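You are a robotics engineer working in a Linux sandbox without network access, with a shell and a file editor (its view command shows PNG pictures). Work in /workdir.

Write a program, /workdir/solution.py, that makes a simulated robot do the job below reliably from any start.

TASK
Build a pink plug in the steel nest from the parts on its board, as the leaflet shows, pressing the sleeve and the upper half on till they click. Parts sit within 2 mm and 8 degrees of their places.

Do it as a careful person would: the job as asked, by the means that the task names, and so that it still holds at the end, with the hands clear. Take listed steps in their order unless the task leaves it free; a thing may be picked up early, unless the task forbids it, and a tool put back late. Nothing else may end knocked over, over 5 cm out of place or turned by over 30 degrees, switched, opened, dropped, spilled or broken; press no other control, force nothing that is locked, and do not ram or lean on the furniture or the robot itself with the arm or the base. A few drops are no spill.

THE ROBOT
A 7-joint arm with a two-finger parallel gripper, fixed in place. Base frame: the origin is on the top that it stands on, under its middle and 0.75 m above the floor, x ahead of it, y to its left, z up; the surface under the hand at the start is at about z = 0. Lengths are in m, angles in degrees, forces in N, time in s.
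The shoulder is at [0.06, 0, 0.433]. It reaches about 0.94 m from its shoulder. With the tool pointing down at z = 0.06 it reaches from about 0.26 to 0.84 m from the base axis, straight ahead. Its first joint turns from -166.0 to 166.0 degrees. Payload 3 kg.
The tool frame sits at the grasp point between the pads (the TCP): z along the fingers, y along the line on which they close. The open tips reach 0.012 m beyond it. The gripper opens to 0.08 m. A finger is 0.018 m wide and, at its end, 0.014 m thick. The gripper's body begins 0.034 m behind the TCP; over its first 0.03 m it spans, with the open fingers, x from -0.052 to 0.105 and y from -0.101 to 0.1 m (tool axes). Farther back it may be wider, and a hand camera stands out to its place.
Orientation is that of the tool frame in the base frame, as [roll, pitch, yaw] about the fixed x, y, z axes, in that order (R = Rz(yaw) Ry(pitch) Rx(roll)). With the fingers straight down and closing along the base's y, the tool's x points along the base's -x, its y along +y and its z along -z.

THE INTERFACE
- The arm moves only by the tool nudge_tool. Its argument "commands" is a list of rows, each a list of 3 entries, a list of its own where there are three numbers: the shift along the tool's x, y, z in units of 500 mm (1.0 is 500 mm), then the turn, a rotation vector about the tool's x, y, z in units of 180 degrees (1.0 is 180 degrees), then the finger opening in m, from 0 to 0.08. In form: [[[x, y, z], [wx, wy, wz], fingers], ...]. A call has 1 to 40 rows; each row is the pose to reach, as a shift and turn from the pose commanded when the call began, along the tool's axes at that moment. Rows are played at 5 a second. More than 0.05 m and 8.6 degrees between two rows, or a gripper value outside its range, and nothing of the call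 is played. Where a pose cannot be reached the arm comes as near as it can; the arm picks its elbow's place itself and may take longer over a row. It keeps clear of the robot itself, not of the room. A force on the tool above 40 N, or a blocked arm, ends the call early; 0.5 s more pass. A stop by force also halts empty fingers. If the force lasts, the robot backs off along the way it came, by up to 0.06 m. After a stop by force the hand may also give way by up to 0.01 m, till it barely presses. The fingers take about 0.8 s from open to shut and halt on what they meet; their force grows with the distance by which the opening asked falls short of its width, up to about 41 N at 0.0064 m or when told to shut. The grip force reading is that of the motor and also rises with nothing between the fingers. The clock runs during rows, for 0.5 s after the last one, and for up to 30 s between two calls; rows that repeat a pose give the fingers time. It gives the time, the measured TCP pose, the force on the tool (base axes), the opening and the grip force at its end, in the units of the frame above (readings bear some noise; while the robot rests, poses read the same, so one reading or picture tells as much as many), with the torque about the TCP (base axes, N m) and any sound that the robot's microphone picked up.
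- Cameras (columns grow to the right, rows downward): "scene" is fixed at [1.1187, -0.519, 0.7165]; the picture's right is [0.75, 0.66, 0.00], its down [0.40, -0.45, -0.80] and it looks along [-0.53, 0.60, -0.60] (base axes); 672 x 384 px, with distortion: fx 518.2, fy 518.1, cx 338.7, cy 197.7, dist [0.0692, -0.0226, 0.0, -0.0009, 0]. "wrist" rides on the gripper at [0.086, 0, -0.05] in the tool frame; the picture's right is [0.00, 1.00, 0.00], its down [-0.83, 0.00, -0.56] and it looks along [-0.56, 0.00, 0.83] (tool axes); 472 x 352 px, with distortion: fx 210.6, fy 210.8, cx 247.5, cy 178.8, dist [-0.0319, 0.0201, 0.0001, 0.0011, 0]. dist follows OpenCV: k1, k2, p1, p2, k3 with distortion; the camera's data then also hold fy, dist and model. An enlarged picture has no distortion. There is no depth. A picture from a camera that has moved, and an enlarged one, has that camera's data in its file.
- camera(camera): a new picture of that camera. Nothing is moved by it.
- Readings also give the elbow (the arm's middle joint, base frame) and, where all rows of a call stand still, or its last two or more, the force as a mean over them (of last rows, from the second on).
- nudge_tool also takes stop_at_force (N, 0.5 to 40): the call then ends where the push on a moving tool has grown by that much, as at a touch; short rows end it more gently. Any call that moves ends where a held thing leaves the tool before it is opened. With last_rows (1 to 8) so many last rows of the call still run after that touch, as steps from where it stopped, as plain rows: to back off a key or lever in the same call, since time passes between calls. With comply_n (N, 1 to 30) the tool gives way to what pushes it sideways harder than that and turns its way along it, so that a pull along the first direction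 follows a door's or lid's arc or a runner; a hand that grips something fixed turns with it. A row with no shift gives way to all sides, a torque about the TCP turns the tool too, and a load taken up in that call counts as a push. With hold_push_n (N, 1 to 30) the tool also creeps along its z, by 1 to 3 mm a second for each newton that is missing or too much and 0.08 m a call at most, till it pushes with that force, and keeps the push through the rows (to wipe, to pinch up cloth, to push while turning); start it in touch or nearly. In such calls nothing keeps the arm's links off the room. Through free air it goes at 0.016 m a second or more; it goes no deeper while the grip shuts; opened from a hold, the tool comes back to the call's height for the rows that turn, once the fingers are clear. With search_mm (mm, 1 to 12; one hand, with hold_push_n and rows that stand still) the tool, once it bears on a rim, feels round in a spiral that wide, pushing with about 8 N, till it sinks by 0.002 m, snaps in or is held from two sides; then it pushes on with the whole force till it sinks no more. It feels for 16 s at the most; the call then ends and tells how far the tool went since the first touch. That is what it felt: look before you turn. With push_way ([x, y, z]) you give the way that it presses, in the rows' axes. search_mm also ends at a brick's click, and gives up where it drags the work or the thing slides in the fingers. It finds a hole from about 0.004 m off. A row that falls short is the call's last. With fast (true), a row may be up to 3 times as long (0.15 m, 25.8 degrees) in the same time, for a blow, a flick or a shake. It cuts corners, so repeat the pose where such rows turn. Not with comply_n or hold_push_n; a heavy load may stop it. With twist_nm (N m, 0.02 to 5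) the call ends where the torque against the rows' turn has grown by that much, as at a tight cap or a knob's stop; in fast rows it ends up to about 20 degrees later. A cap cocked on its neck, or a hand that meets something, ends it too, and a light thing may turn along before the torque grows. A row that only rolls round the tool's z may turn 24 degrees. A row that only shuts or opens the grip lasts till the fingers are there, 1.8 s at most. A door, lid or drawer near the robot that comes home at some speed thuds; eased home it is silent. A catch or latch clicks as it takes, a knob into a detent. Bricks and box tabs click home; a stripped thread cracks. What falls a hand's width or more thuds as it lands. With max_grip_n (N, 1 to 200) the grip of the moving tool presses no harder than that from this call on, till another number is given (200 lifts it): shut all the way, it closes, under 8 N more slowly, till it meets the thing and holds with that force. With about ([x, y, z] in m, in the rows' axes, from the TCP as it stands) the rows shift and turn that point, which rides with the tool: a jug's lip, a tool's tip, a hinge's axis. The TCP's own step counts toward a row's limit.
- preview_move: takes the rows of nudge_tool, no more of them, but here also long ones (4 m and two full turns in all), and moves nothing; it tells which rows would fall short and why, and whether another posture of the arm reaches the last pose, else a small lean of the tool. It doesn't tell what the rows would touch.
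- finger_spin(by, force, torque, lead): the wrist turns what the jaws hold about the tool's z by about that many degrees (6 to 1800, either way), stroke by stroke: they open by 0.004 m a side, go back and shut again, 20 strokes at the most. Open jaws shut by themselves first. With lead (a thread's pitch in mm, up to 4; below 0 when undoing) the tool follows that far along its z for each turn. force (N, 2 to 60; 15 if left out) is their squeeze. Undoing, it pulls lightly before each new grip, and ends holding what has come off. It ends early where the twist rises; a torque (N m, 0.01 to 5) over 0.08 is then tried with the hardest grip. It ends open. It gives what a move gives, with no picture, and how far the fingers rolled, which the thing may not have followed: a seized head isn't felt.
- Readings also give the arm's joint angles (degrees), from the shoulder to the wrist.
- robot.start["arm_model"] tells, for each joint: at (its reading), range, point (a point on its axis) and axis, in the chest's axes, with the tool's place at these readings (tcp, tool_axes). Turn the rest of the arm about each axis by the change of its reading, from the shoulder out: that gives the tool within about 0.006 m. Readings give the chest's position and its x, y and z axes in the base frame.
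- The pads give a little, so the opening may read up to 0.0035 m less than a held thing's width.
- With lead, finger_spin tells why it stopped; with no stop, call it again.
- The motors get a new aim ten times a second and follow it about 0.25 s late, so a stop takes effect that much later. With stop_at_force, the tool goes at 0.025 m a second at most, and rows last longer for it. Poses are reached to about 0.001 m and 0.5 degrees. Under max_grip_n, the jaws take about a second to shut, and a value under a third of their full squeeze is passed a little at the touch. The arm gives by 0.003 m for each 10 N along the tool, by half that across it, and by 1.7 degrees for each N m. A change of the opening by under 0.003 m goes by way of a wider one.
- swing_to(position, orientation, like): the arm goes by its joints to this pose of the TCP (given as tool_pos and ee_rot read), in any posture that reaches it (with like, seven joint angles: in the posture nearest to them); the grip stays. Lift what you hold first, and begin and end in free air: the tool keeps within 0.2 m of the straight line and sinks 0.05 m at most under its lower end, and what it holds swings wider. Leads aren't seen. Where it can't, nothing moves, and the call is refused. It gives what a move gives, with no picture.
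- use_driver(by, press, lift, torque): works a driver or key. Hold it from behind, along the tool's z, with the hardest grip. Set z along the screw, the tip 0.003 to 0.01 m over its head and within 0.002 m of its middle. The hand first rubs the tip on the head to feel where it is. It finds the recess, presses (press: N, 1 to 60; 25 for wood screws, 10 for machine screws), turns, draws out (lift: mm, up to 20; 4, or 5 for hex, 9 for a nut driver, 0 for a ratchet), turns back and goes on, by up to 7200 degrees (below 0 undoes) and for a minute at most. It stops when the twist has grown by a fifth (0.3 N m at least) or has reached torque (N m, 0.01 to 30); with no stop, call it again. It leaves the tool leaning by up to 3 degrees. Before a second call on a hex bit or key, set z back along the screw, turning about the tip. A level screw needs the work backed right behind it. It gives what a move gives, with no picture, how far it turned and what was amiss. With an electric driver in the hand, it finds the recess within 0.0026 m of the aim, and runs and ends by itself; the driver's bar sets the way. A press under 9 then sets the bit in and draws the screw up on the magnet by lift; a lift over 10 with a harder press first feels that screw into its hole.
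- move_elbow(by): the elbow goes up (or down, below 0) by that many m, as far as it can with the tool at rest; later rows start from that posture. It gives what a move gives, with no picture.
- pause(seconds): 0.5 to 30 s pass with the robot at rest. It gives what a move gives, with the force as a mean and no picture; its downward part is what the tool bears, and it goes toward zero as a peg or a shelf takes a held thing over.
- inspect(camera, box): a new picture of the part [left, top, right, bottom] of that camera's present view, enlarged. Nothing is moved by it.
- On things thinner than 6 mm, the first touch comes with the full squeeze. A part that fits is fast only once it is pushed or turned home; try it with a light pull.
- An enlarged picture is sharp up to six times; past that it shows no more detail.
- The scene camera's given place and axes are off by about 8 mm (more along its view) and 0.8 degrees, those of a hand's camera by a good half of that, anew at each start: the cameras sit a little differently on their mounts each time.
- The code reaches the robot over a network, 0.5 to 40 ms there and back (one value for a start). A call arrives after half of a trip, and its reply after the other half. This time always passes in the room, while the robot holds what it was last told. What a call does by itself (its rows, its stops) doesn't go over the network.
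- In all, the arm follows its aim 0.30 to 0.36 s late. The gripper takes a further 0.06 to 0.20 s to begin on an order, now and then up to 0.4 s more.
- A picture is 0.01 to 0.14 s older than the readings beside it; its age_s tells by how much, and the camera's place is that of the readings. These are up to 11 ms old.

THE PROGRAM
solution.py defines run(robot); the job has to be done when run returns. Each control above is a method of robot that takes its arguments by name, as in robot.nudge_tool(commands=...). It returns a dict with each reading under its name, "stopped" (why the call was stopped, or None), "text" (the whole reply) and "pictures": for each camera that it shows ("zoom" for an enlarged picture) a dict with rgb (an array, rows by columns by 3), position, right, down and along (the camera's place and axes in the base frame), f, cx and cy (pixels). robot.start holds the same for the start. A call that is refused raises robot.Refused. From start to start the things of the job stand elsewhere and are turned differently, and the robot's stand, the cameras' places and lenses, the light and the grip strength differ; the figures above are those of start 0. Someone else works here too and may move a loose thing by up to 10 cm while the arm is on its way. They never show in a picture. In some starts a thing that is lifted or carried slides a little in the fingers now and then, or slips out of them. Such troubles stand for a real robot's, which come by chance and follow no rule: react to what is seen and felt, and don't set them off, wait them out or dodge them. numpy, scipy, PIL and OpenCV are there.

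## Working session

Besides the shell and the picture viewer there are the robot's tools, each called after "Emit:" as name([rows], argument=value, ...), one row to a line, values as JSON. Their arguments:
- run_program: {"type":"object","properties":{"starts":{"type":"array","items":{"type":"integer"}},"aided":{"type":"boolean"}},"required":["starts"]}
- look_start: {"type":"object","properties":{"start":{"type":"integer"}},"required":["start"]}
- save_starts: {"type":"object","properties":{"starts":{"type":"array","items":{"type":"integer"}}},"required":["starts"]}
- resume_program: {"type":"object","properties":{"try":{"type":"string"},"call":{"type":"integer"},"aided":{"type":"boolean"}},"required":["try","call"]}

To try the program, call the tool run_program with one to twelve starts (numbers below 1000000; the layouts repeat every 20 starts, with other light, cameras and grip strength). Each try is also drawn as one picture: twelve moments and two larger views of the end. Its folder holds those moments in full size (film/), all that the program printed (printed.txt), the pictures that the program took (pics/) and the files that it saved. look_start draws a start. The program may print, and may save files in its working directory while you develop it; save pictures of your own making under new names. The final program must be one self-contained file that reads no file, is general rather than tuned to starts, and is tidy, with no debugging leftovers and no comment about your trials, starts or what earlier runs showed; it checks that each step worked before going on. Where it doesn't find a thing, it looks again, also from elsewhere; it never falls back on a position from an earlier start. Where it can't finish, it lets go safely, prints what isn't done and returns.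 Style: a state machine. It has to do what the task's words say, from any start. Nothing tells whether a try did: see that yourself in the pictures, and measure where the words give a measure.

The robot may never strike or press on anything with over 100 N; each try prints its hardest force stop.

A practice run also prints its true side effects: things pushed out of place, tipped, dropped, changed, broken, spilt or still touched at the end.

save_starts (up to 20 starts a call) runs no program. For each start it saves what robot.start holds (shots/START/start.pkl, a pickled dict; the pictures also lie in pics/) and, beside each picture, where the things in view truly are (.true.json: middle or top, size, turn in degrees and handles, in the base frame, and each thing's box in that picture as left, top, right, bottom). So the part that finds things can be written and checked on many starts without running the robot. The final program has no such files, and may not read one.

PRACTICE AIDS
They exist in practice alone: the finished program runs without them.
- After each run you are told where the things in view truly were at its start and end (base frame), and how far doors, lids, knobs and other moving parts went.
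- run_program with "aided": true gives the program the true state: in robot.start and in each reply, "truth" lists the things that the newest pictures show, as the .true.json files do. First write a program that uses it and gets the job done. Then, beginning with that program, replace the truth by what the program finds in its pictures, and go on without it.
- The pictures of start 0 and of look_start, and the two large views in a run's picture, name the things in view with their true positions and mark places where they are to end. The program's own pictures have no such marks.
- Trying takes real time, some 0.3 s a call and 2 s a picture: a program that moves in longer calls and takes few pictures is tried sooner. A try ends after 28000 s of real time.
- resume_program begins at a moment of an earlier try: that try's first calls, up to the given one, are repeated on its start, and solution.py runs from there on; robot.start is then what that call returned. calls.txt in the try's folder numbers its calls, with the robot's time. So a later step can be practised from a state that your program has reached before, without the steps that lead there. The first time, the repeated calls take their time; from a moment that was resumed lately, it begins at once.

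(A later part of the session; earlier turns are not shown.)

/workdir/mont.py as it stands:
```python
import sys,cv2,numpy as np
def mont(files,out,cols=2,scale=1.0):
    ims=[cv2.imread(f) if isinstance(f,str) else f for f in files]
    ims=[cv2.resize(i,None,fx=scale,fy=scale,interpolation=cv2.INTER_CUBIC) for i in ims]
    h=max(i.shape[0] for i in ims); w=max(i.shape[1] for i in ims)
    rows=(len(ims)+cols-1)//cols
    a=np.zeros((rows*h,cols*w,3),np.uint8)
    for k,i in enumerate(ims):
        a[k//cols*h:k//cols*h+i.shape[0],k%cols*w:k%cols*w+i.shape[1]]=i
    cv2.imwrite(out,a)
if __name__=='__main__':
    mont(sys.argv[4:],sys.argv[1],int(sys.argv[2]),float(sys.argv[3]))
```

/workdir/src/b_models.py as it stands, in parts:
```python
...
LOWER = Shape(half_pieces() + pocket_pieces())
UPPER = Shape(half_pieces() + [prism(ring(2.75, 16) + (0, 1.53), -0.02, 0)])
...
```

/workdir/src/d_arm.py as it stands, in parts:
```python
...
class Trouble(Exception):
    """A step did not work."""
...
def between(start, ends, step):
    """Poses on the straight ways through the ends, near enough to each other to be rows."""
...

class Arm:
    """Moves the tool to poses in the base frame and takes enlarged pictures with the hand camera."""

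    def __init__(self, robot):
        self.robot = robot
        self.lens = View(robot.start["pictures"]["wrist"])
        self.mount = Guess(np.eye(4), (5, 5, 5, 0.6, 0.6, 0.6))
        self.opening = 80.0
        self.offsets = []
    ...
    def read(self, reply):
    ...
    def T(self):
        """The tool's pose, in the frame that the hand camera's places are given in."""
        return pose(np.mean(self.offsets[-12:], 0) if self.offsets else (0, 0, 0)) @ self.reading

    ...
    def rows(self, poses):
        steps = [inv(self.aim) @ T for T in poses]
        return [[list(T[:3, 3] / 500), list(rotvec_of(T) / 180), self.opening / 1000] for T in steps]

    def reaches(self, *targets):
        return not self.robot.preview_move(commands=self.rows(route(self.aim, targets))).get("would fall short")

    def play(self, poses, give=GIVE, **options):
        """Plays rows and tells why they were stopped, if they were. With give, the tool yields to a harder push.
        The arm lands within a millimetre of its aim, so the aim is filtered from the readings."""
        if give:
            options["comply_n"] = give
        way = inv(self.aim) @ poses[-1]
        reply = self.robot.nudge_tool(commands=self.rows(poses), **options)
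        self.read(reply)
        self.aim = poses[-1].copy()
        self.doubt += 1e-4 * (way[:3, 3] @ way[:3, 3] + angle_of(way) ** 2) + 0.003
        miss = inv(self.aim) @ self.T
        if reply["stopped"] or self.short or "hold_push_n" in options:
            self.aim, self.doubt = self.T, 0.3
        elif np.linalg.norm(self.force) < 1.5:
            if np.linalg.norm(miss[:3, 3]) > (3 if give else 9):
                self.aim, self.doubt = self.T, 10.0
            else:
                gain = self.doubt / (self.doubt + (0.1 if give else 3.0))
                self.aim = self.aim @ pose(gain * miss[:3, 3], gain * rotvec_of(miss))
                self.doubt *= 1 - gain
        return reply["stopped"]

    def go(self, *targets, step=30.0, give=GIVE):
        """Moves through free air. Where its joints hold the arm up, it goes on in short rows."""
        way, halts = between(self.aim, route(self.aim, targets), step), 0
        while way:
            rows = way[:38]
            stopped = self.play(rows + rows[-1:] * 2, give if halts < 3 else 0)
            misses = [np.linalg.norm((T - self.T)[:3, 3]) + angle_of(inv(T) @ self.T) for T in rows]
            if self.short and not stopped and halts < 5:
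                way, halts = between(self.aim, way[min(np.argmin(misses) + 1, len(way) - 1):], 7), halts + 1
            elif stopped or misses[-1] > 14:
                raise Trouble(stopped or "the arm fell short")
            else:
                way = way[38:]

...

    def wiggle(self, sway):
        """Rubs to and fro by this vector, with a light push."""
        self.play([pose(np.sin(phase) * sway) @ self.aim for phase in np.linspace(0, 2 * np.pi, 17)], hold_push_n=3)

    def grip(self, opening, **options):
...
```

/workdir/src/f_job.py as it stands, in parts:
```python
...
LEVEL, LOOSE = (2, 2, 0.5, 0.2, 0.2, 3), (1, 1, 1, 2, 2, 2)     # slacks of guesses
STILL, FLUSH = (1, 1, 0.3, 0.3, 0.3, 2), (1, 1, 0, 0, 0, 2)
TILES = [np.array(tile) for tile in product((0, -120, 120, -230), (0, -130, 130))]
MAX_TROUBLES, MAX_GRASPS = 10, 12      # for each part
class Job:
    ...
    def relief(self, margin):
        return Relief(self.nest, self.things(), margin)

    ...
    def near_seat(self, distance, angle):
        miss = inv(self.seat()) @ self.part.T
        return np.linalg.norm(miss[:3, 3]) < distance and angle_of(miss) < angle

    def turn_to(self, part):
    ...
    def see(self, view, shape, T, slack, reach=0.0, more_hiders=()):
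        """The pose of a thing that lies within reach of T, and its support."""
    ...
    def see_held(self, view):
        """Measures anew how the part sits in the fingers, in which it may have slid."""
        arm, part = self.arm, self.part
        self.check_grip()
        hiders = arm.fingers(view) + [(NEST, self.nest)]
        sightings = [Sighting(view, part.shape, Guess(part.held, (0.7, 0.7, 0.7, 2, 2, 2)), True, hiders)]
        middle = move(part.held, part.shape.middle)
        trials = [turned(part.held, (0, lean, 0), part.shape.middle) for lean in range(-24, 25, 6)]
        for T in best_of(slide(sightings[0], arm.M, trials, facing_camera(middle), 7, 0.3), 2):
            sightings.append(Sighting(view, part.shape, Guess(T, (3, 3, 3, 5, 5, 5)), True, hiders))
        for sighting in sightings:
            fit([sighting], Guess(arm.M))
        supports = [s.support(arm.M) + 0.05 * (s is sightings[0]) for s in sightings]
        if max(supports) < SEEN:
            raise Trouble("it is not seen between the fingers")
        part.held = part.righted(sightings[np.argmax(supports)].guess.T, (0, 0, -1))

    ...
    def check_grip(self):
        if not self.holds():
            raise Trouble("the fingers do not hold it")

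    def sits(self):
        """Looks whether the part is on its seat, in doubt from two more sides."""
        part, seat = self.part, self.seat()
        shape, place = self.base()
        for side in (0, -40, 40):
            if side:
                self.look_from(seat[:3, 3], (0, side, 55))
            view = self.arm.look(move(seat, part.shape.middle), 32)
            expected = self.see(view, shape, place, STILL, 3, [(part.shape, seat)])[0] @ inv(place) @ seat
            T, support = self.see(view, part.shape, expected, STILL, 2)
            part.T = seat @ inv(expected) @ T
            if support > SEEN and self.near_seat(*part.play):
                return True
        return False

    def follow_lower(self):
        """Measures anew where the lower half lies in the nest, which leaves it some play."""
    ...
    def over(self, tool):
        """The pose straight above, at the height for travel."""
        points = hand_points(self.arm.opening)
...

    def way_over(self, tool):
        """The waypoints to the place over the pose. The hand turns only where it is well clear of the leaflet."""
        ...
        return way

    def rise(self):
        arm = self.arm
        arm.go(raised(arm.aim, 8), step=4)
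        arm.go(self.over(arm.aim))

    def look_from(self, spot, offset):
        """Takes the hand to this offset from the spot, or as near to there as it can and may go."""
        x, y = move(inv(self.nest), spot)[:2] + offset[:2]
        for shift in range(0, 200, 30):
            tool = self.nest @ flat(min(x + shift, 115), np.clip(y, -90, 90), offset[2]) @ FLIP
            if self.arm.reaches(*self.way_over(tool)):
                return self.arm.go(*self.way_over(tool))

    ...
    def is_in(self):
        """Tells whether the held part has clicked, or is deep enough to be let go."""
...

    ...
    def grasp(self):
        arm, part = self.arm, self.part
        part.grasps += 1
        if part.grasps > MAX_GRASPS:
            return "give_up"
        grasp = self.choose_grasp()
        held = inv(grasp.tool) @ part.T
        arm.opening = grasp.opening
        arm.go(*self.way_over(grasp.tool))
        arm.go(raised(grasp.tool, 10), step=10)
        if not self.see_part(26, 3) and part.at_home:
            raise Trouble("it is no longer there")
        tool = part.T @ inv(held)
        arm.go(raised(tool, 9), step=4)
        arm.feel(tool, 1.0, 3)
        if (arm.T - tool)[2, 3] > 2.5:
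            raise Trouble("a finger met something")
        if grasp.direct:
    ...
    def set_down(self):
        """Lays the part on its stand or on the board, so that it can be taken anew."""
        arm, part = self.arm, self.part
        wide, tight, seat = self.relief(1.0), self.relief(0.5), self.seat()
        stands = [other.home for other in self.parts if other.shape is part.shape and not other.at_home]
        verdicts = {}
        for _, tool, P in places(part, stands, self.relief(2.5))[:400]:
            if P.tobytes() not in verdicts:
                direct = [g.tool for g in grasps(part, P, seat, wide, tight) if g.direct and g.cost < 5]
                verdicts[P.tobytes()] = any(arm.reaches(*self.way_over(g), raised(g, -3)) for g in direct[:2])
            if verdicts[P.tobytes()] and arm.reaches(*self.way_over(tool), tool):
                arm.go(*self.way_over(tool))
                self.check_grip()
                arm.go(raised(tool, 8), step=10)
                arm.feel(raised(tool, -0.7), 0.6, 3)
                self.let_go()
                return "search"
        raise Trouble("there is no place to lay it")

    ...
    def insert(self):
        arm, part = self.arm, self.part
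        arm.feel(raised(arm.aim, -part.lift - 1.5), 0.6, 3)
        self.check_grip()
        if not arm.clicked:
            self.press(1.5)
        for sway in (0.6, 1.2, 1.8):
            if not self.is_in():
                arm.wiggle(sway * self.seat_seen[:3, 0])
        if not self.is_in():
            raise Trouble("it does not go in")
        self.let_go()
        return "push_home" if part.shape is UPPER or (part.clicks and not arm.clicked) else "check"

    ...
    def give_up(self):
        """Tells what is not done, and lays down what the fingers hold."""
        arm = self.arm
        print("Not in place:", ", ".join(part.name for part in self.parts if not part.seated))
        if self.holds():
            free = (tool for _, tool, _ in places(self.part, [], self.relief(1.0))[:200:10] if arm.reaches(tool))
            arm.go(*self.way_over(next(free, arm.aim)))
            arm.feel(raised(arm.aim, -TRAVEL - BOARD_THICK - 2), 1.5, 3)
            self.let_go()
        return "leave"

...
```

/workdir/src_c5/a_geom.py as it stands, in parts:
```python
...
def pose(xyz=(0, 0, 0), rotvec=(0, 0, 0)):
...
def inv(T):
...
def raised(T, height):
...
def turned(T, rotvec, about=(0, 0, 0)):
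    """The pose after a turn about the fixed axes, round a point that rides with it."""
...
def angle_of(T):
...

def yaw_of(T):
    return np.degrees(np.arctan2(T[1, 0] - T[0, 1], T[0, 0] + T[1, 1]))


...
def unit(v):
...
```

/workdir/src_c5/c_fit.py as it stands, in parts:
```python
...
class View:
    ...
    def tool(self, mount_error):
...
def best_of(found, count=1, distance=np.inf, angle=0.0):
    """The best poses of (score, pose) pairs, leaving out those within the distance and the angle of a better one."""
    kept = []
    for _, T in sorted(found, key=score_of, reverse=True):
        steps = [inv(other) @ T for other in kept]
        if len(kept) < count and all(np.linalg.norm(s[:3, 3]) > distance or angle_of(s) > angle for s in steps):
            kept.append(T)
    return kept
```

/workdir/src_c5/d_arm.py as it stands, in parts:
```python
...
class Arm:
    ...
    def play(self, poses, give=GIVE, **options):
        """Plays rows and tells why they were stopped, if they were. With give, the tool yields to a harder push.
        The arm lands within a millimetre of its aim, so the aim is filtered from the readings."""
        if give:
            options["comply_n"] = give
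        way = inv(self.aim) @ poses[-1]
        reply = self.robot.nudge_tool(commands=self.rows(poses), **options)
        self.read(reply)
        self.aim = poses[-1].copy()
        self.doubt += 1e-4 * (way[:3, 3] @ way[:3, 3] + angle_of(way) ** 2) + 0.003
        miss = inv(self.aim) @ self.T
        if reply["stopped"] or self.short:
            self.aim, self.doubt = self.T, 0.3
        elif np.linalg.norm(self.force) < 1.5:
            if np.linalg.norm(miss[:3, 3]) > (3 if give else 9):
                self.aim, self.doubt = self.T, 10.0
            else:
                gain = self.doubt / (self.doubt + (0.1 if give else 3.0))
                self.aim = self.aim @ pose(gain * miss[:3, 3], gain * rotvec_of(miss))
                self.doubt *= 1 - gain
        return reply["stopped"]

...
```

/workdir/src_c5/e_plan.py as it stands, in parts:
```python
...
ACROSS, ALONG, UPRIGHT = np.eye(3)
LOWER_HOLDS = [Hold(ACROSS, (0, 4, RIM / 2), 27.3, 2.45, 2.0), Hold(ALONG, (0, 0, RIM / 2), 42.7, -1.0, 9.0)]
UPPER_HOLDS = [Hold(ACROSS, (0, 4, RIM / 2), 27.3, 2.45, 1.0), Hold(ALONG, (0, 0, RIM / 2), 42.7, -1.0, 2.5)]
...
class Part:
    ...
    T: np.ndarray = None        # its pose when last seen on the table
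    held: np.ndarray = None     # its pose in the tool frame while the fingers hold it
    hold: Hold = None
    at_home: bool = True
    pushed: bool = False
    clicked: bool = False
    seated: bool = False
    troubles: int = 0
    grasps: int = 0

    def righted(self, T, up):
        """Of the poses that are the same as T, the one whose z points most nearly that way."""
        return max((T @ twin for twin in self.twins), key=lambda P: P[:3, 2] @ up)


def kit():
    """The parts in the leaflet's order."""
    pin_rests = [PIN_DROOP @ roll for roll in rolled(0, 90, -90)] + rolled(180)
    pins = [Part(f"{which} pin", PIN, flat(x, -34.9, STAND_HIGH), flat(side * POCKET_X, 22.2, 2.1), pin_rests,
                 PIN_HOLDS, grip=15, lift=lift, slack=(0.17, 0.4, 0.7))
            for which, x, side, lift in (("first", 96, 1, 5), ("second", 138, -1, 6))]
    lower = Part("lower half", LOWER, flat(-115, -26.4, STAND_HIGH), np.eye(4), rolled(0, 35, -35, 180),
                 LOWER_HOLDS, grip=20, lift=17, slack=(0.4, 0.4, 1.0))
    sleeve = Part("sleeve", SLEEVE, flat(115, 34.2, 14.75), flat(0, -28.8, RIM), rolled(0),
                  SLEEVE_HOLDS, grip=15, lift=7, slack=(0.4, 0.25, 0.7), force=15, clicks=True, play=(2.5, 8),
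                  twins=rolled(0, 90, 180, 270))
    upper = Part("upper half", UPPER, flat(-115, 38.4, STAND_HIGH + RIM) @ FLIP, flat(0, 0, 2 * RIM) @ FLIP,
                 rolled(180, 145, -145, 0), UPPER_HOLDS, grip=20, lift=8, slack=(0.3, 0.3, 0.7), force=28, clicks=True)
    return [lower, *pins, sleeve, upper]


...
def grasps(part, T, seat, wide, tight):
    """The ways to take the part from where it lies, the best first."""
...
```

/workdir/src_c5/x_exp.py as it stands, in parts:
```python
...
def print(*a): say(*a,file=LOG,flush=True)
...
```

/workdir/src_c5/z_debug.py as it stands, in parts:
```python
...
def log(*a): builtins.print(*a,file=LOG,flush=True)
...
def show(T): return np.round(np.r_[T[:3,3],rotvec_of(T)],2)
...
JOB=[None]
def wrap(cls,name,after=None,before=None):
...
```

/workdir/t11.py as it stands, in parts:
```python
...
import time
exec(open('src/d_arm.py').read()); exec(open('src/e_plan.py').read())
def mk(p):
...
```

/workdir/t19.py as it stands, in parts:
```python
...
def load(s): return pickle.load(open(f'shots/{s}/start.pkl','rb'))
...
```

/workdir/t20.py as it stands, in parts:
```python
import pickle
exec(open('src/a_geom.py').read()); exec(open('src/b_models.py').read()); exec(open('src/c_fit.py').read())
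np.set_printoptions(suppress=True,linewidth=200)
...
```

```bash
cd /workdir && awk '/^search/{n++} n<2' runs/033_start112/log.txt | grep -E "preview|SHORT|^[a-z]|grasp [0-9]" | cut -c1-250 | head -48
```

```text
survey [lower half] call 0 t 0 cpu 1
calibrate [lower half] call 9 t 7.1 cpu 2
approach [lower half] call 18 t 19.8 cpu 2
      preview row 2, 3, 4 (row 2: the arm would meet the robot's body; short by 0.008 m and 0.0 degrees; another posture of 
      preview row 4, 5, 6, 7 (row 4: the arm would meet the robot's body; short by 0.003 m and 13.0 degrees; another posture
      preview row 2, 3, 4 (row 2: the arm would meet the robot's body; short by 0.007 m and 1.0 degrees; another posture of 
      preview row 2, 3, 4 (row 2: the arm would meet the robot's body; short by 0.007 m and 1.0 degrees; another posture of 
      preview row 4, 5, 6, 7 (row 4: the arm would meet the robot's body; short by 0.004 m and 17.0 degrees; another posture
      preview row 4, 5, 6, 7 (row 4: the arm would meet the robot's body; short by 0.001 m and 8.0 degrees; another posture 
      preview row 5 (row 5: the arm would meet the robot's body; short by 0.021 m and 0.0 degrees; another posture of the ar
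      preview row 3, 4, 5, 6 (row 3: the arm would meet the robot's body; short by 0.01 m and 1.0 degrees; another posture o
    grasp 4.5 axis [0. 1. 0.] 42.7 direct True open 52.7 [-115.    -26.4    27.21    0.     -0.    180.  ]
grasp [lower half] call 29 t 25.0 cpu 3
      preview row 3, 4, 5, 6 (row 3: the arm would meet the robot's body; short by 0.001 m and 13.0 degrees; another posture
      preview row 3, 4, 5, 6, 7 (row 3: the arm would meet the robot's body; short by 0.001 m and 58.0 degrees; another post
      preview row 3, 4, 5, 6 (row 3: the arm would meet the robot's body; short by 0.0 m and 8.0 degrees; another posture of
      preview row 3, 4, 5, 6 (row 3: the arm would meet the robot's body; short by 0.001 m and 18.0 degrees; another posture
      preview row 3, 4, 5, 6, 7 (row 3: the arm would meet the robot's body; short by 0.001 m and 57.0 degrees; another post
      preview row 3, 4, 5, 6, 7 (row 3: the arm would meet the robot's body; short by 0.001 m and 58.0 degrees; another post
      preview row 3, 4, 5, 6, 7, 8, 9 (row 3: the arm would meet the robot's body; short by 0.0 m and 11.0 degrees; another 
      preview row 5 (row 5: the arm would meet the robot's body; short by 0.034 m and 2.0 degrees; another posture of the ar
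    grasp 4.5 axis [0. 1. 0.] 42.7 direct True open 52.7 [-114.6   -26.98   27.3     0.17   -0.11 -179.94]
carry [lower half] call 47 t 38.9 cpu 3
recover [lower half] call 50 t 41.4 cpu 4
approach [lower half] call 52 t 44.1 cpu 4
search [lower half] call 52 t 44.1 cpu 4
grasp [lower half] call 82 t 105.8 cpu 66
    grasp 4.3 axis [0. 1. 0.] 42.7 direct True open 52.7 [-34.88  -8.    34.59   0.06 -20.    -1.07]
      SHORT call 85 row 1 (row 1: joint 6 at its end (1 is at the shoulder); short by 0.004 m and 0.0 degrees) [0.2571, 0.3446, 0.066] [79.0, 40.4, -14.3, 155.3, -1.7, -32.8, 27.3]
      SHORT call 86 row 1 (row 1: joint 6 at its end (1 is at the shoulder); short by 0.005 m and 0.0 degrees) [0.2582, 0.3449, 0.0659] [78.9, 40.4, -14.3, 155.2, -1.8, -32.7, 27.3]
      SHORT call 87 row 1 (row 1: joint 6 at its end (1 is at the shoulder); short by 0.005 m and 0.0 degrees) [0.2582, 0.3449, 0.0659] [78.9, 40.4, -14.3, 155.2, -1.8, -32.7, 27.3]
      SHORT call 88 row 1 (row 1: joint 6 at its end (1 is at the shoulder); short by 0.007 m and 0.0 degrees) [0.2582, 0.3449, 0.0659] [78.9, 40.4, -14.3, 155.2, -1.8, -32.7, 27.3]
      SHORT call 89 row 1 (row 1: joint 6 at its end (1 is at the shoulder); short by 0.003 m and 0.0 degrees) [0.2583, 0.3449, 0.0636] [78.8, 40.9, -14.2, 155.0, -1.8, -32.9, 27.3]
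      SHORT call 90 row 2 (row 2: joint 6 at its end (1 is at the shoulder); short by 0.006 m and 1.0 degrees) [0.2574, 0.3454, 0.0594] [77.2, 41.4, -12.6, 154.4, -1.0, -32.8, 26.2]
      SHORT call 92 row 2 (row 2: joint 6 at its end (1 is at the shoulder); short by 0.003 m and 0.0 degrees) [0.2562, 0.3453, 0.0572] [77.9, 41.7, -12.7, 154.2, 0.0, -32.3, 26.4]
      SHORT call 93 row 1 (row 1: joint 6 at its end (1 is at the shoulder); short by 0.004 m and 1.0 degrees) [0.2575, 0.3458, 0.0574] [80.3, 42.1, -15.6, 154.1, -3.5, -32.2, 30.1]
      SHORT call 94 row 1 (row 1: joint 6 at its end (1 is at the shoulder); short by 0.004 m and 1.0 degrees) [0.2575, 0.3457, 0.0583] [80.3, 41.9, -15.7, 154.2, -3.5, -32.1, 30.0]
      SHORT call 95 row 1 (row 1: joint 6 at its end (1 is at the shoulder); short by 0.006 m and 1.0 degrees) [0.2575, 0.3457, 0.0584] [80.3, 41.9, -15.7, 154.2, -3.5, -32.1, 30.0]
      SHORT call 96 row 1 (row 1: joint 6 at its end (1 is at the shoulder); short by 0.005 m and 1.0 degrees) [0.2571, 0.3466, 0.0574] [78.0, 41.9, -13.3, 154.1, -1.6, -32.7, 27.3]
      SHORT call 97 row 1 (row 1: joint 6 at its end (1 is at the shoulder); short by 0.003 m and 0.0 degrees) [0.2566, 0.3453, 0.0565] [79.8, 42.4, -15.3, 154.1, -3.8, -33.0, 29.9]
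      SHORT call 98 row 5 (row 5: joint 6 at its end (1 is at the shoulder); short by 0.0 m and 0.0 degrees) [0.2571, 0.3459, 0.0535] [80.1, 43.0, -15.3, 153.6, -3.3, -32.7, 30.1]
recover [lower half] call 98 t 137.4 cpu 66
approach [lower half] call 100 t 140.1 cpu 66
```

```bash
cd /workdir && for s in 52 132 87 123 48; do echo == $s; grep -E "^approach|grasp [0-9]" runs/033_start$s/log.txt | cut -c1-130 | awk '/^approach/{a=$2 $3; getline; print a, $0}' | grep -v pin; done; python3 - <<'E'
import pickle
for s in (112,51,87):
    d=pickle.load(open(f'/workdir/shots/{s}/start.pkl','rb'))
    print(s,d['joint angles'],d['tool_pos'],[ (j['range']) for j in d['arm_model']['joints']] if 'joints' in d['arm_model'] else d['arm_model'].keys())
E
python3 mont.py v.png 3 0.7 runs/033_start112/film/0[0-2]*.png runs/033_start52/film/0[0-2]*.png
```

```text
== 52
[lowerhalf]     grasp 4.5 axis [0. 1. 0.] 42.7 direct True open 52.7 [-115.    -26.4    27.21   -0.      0.   -180.  ]
[sleeve]call     grasp 0.3 axis [0. 1. 0.] 23.0 direct True open 33.0 [115.   34.2  28.8   0.   -0.    0. ]
[sleeve]call     grasp 0.3 axis [0. 1. 0.] 23.0 direct True open 33.0 [  0.67 -31.38  44.85   5.5    0.16  -1.49]
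[upperhalf]     grasp 0.5 axis [1. 0. 0.] 27.3 direct True open 37.3 [-115.     42.4    23.76   -0.     -0.     90.  ]
== 132
[lowerhalf]     grasp 5.0 axis [0. 1. 0.] 42.7 direct True open 52.7 [-112.66  -26.4    27.     -0.     10.16    0.  ]
[sleeve]call     grasp 0.3 axis [0. 1. 0.] 23.0 direct True open 33.0 [115.   34.2  28.8  -0.   -0.    0. ]
[upperhalf]     grasp 0.5 axis [1. 0. 0.] 27.3 direct True open 37.3 [-115.     42.4    23.76    0.     -0.     90.  ]
== 87
[lowerhalf]     grasp 0.6 axis [1. 0. 0.] 27.3 direct True open 37.3 [-115.    -22.4    23.76    0.     -0.     90.  ]
[sleeve]call     grasp 0.3 axis [0. 1. 0.] 23.0 direct True open 33.0 [115.   34.2  28.8   0.   -0.   -0. ]
[upperhalf]     grasp 0.5 axis [1. 0. 0.] 27.3 direct True open 37.3 [-115.     42.4    23.76   -0.     -0.     90.  ]
== 123
[lowerhalf]     grasp 0.6 axis [1. 0. 0.] 27.3 direct True open 37.3 [-115.    -22.4    23.76    0.     -0.     90.  ]
[sleeve]call     grasp 0.3 axis [0. 1. 0.] 23.0 direct True open 33.0 [115.   34.2  28.8   0.   -0.    0. ]
[upperhalf]     grasp 0.5 axis [1. 0. 0.] 27.3 direct True open 37.3 [-115.     42.4    23.76   -0.     -0.     90.  ]
== 48
[lowerhalf]     grasp 0.6 axis [1. 0. 0.] 27.3 direct True open 37.3 [-115.    -22.4    23.76    0.     -0.     90.  ]
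[sleeve]call     grasp 0.3 axis [0. 1. 0.] 23.0 direct True open 33.0 [115.   34.2  28.8  -0.   -0.   -0. ]
[upperhalf]     grasp 0.5 axis [1. 0. 0.] 27.3 direct True open 37.3 [-115.     42.4    23.76   -0.     -0.     90.  ]
112 [53.4, -17.5, 52.2, 149.7, 20.4, 43.0, 89.1] [-0.0426, 0.4082, 0.3149] dict_keys(['at', 'range', 'point', 'axis', 'slides', 'tcp', 'tool_axes'])
51 [-41.0, -1.9, -1.0, 135.7, 0.0, 46.1, -42.0] [0.4269, -0.331, 0.3379] dict_keys(['at', 'range', 'point', 'axis', 'slides', 'tcp', 'tool_axes'])
87 [7.4, -12.3, -15.4, 150.1, -4.9, 41.8, -4.0] [0.477, -0.0557, 0.3203] dict_keys(['at', 'range', 'point', 'axis', 'slides', 'tcp', 'tool_axes'])
```

View /workdir/v.png

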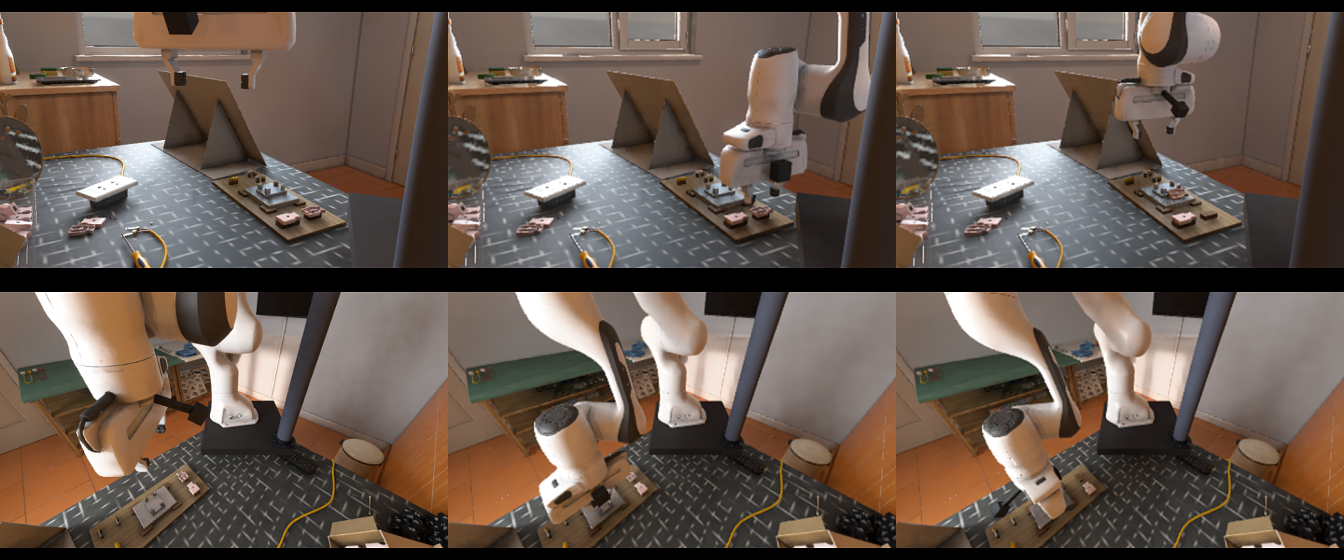

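```bash
cd /workdir && d=runs/033_start68; python3 mont.py v.png 2 1.0 $d/o129* $d/o131* $d/o133* $d/o083*
```

```text
(no output)
```

View /workdir/v.png

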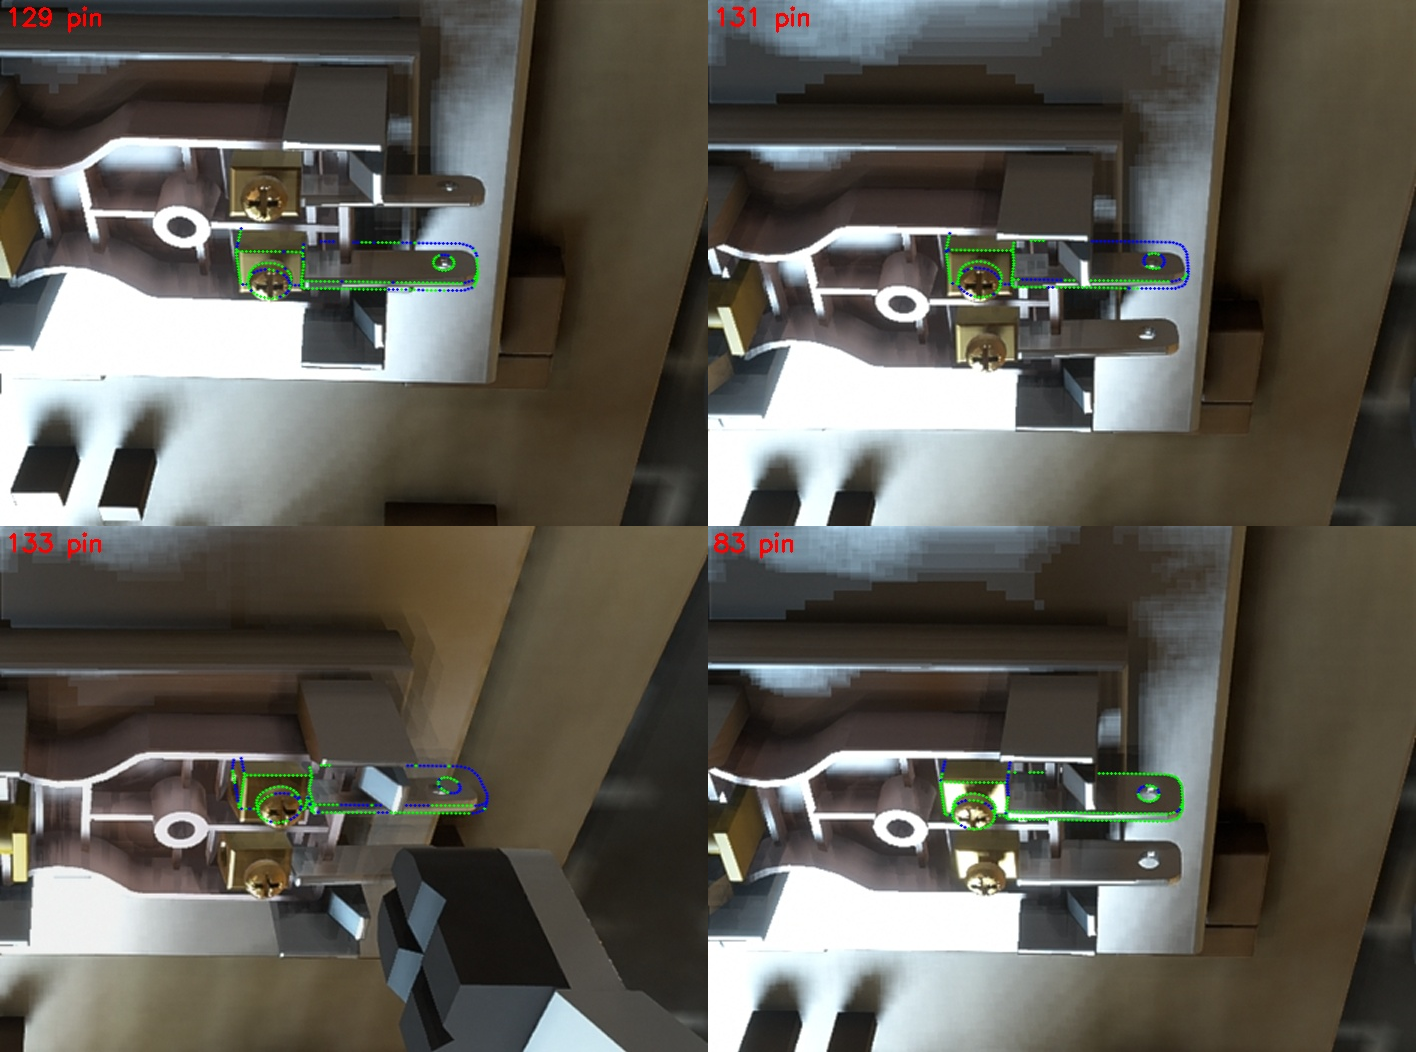

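```bash
cd /workdir && python3 - <<'E'
def sub(p,*pairs):
    s=open(p).read()
    for a,b in pairs:
        assert s.count(a)==1,(p,a,s.count(a))
        s=s.replace(a,b)
    open(p,'w').write(s)
sub('src/d_arm.py',
('''    def wiggle(self, sway):
        """Rubs to and fro by this vector, with a light push."""
        self.play([pose(np.sin(phase) * sway) @ self.aim for phase in np.linspace(0, 2 * np.pi, 17)], hold_push_n=3)
''','''    def feel_round(self):
        """Feels round in a small spiral, with a light push, till what the fingers hold sinks in."""
        self.play([self.aim] * 3, give=0, hold_push_n=8, search_mm=3)
'''),
('''        if reply["stopped"] or self.short or "hold_push_n" in options:
''','''        if reply["stopped"] or self.short:
'''),
('''            if self.short and not stopped and halts < 5:
                way, halts = between(self.aim, way[min(np.argmin(misses) + 1, len(way) - 1):], 7), halts + 1
''','''            if halts < 5 and ("robot's body" in stopped if stopped else self.short):
                way = between(self.aim, way[min(np.argmin(misses) + 1, len(way) - 1):], 7)
                halts += 3 if stopped else 1
'''),
('''Where its joints hold the arm up, it goes on in short rows."""''','''Where its joints or its own body hold the arm up, it goes on in short rows,
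        and at last without give, as it then keeps clear of itself."""'''),
('''class Arm:''','''def strained(tool, amount):
    """The pose nearer to the robot and leaning more, so that it is harder to reach."""
    inward = -8 * amount * unit(tool[:3, 3] * (1, 1, 0))
    return pose(inward) @ turned(tool, 12 * amount * np.cross((0, 0, -1), tool[:3, 2]))


class Arm:'''))
sub('src/e_plan.py',
('42.7, -1.0, 9.0)','42.7, -1.0, 10.5)'),
('''slack=(0.17, 0.4, 0.7))''','''slack=(0.17, 0.4, 0.7), play=(1.4, 12))'''),
('''slack=(0.3, 0.3, 0.7), force=28, clicks=True)''','''slack=(0.3, 0.3, 0.7), force=28, clicks=True,
                 play=(2, 5))'''),
('''    grasps: int = 0
''','''    grasps: int = 0
    misses: tuple = ()          # the tool's poses in the grasps that failed
'''))
sub('src/f_job.py',
('''STILL, FLUSH = (1, 1, 0.3, 0.3, 0.3, 2), (1, 1, 0, 0, 0, 2)
''','''STILL, FLUSH, ROCKING = (1, 1, 0.3, 0.3, 0.3, 2), (1, 1, 0, 0, 0, 2), (1, 1, 0.3, 0.5, 3, 2)
'''),
('''self.see(view, part.shape, expected, STILL, 2)''','''self.see(view, part.shape, expected, ROCKING, 2)'''),
('''    def rise(self):''','''    def gets_to(self, tool, *onward, spare=1):
        """Tells whether the arm gets down to the pose, with some reach to spare, and on from there."""
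        harder = [strained(T, spare) for T in (self.over(tool), raised(tool, -3))]
        return self.arm.reaches(*self.way_over(tool), *harder, tool, *onward)

    def rise(self):'''),
('''            if self.arm.reaches(*self.way_over(tool)):
''','''            if self.gets_to(tool, spare=2):
'''),
('''        part, seat = self.part, self.seat()
        out_of_reach = []
        for grasp in grasps(part, part.T, seat, self.relief(1.0), self.relief(0.5)):
            if any(angle_of(inv(other) @ grasp.tool) < 6 for other in out_of_reach):
                continue
            way = [*self.way_over(grasp.tool), raised(grasp.tool, -3)]
            if grasp.direct:
                last = seat @ inv(part.T) @ grasp.tool
                way += [self.over(grasp.tool), self.over(last), last]
            if self.arm.reaches(*way):
                return grasp
            out_of_reach.append(grasp.tool)
        raise Trouble("the hand cannot get at it")
''','''        """The best grasp within reach. One that has failed counts as worse."""
        part, seat = self.part, self.seat()
        found = grasps(part, part.T, seat, self.relief(1.0), self.relief(0.5))
        found.sort(key=lambda grasp: grasp.cost + 10 * sum(alike(grasp.tool, T, 10, 6) for T in part.misses))
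        for spare in (1, 0):
            out_of_reach = []
            for grasp in found:
                if not any(alike(grasp.tool, T, 30, 6) for T in out_of_reach):
                    last = seat @ inv(part.T) @ grasp.tool
                    onward = [self.over(grasp.tool), self.over(last), last] if grasp.direct else []
                    if self.gets_to(grasp.tool, *onward, spare=spare):
                        return grasp
                    out_of_reach.append(grasp.tool)
        raise Trouble("the hand cannot get at it")
'''),
('''        miss = inv(self.seat()) @ self.part.T
        return np.linalg.norm(miss[:3, 3]) < distance and angle_of(miss) < angle
''','''        return alike(self.seat(), self.part.T, distance, angle)
'''),
('''        held = inv(grasp.tool) @ part.T
        arm.opening = grasp.opening
''','''        held = inv(grasp.tool) @ part.T
        part.misses += (grasp.tool,)
        arm.opening = grasp.opening
'''),
('''        self.check_grip()
        arm.clicked &=''','''        self.check_grip()
        part.misses = ()
        arm.clicked &='''),
('''any(arm.reaches(*self.way_over(g), raised(g, -3)) for g in direct[:2])
            if verdicts[P.tobytes()] and arm.reaches(*self.way_over(tool), tool):''','''any(self.gets_to(T) for T in direct[:2])
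            if verdicts[P.tobytes()] and self.gets_to(tool):'''),
('''        for sway in (0.6, 1.2, 1.8):
            if not self.is_in():
                arm.wiggle(sway * self.seat_seen[:3, 0])
''','''        if not self.is_in() and part.shape in (LOWER, UPPER):
            arm.feel_round()
'''),
('''if arm.reaches(tool))
            arm.go(*self.way_over(next''','''if self.gets_to(tool))
            arm.go(*self.way_over(next'''))
sub('src/a_geom.py',
('''def yaw_of(T):''','''def alike(T, other, distance, angle):
    step = inv(T) @ other
    return np.linalg.norm(step[:3, 3]) <= distance and angle_of(step) <= angle


def yaw_of(T):'''))
sub('src/c_fit.py',
('''        steps = [inv(other) @ T for other in kept]
        if len(kept) < count and all(np.linalg.norm(s[:3, 3]) > distance or angle_of(s) > angle for s in steps):
''','''        if len(kept) < count and not any(alike(other, T, distance, angle) for other in kept):
'''))
E
cat > src/x_off.py <<'E'
wrap(Arm,'feel_round',lambda a,r:log('    searched',show(inv(JOB[0].seat_seen)@a.T@JOB[0].part.held),a.force,a.clicked,a.robot.last['stopped']),lambda a:log('    before',show(inv(JOB[0].seat_seen)@a.T@JOB[0].part.held),a.force))
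wrap(Job,'follow_lower',lambda j,r:log('    follow',show(inv(j.nest)@j.lower.T)))
E
cat src/x_off.py >> src/z_debug.py
./build.sh a_geom b_models c_fit d_arm e_plan f_job z_debug
```

```text
(no output)
```

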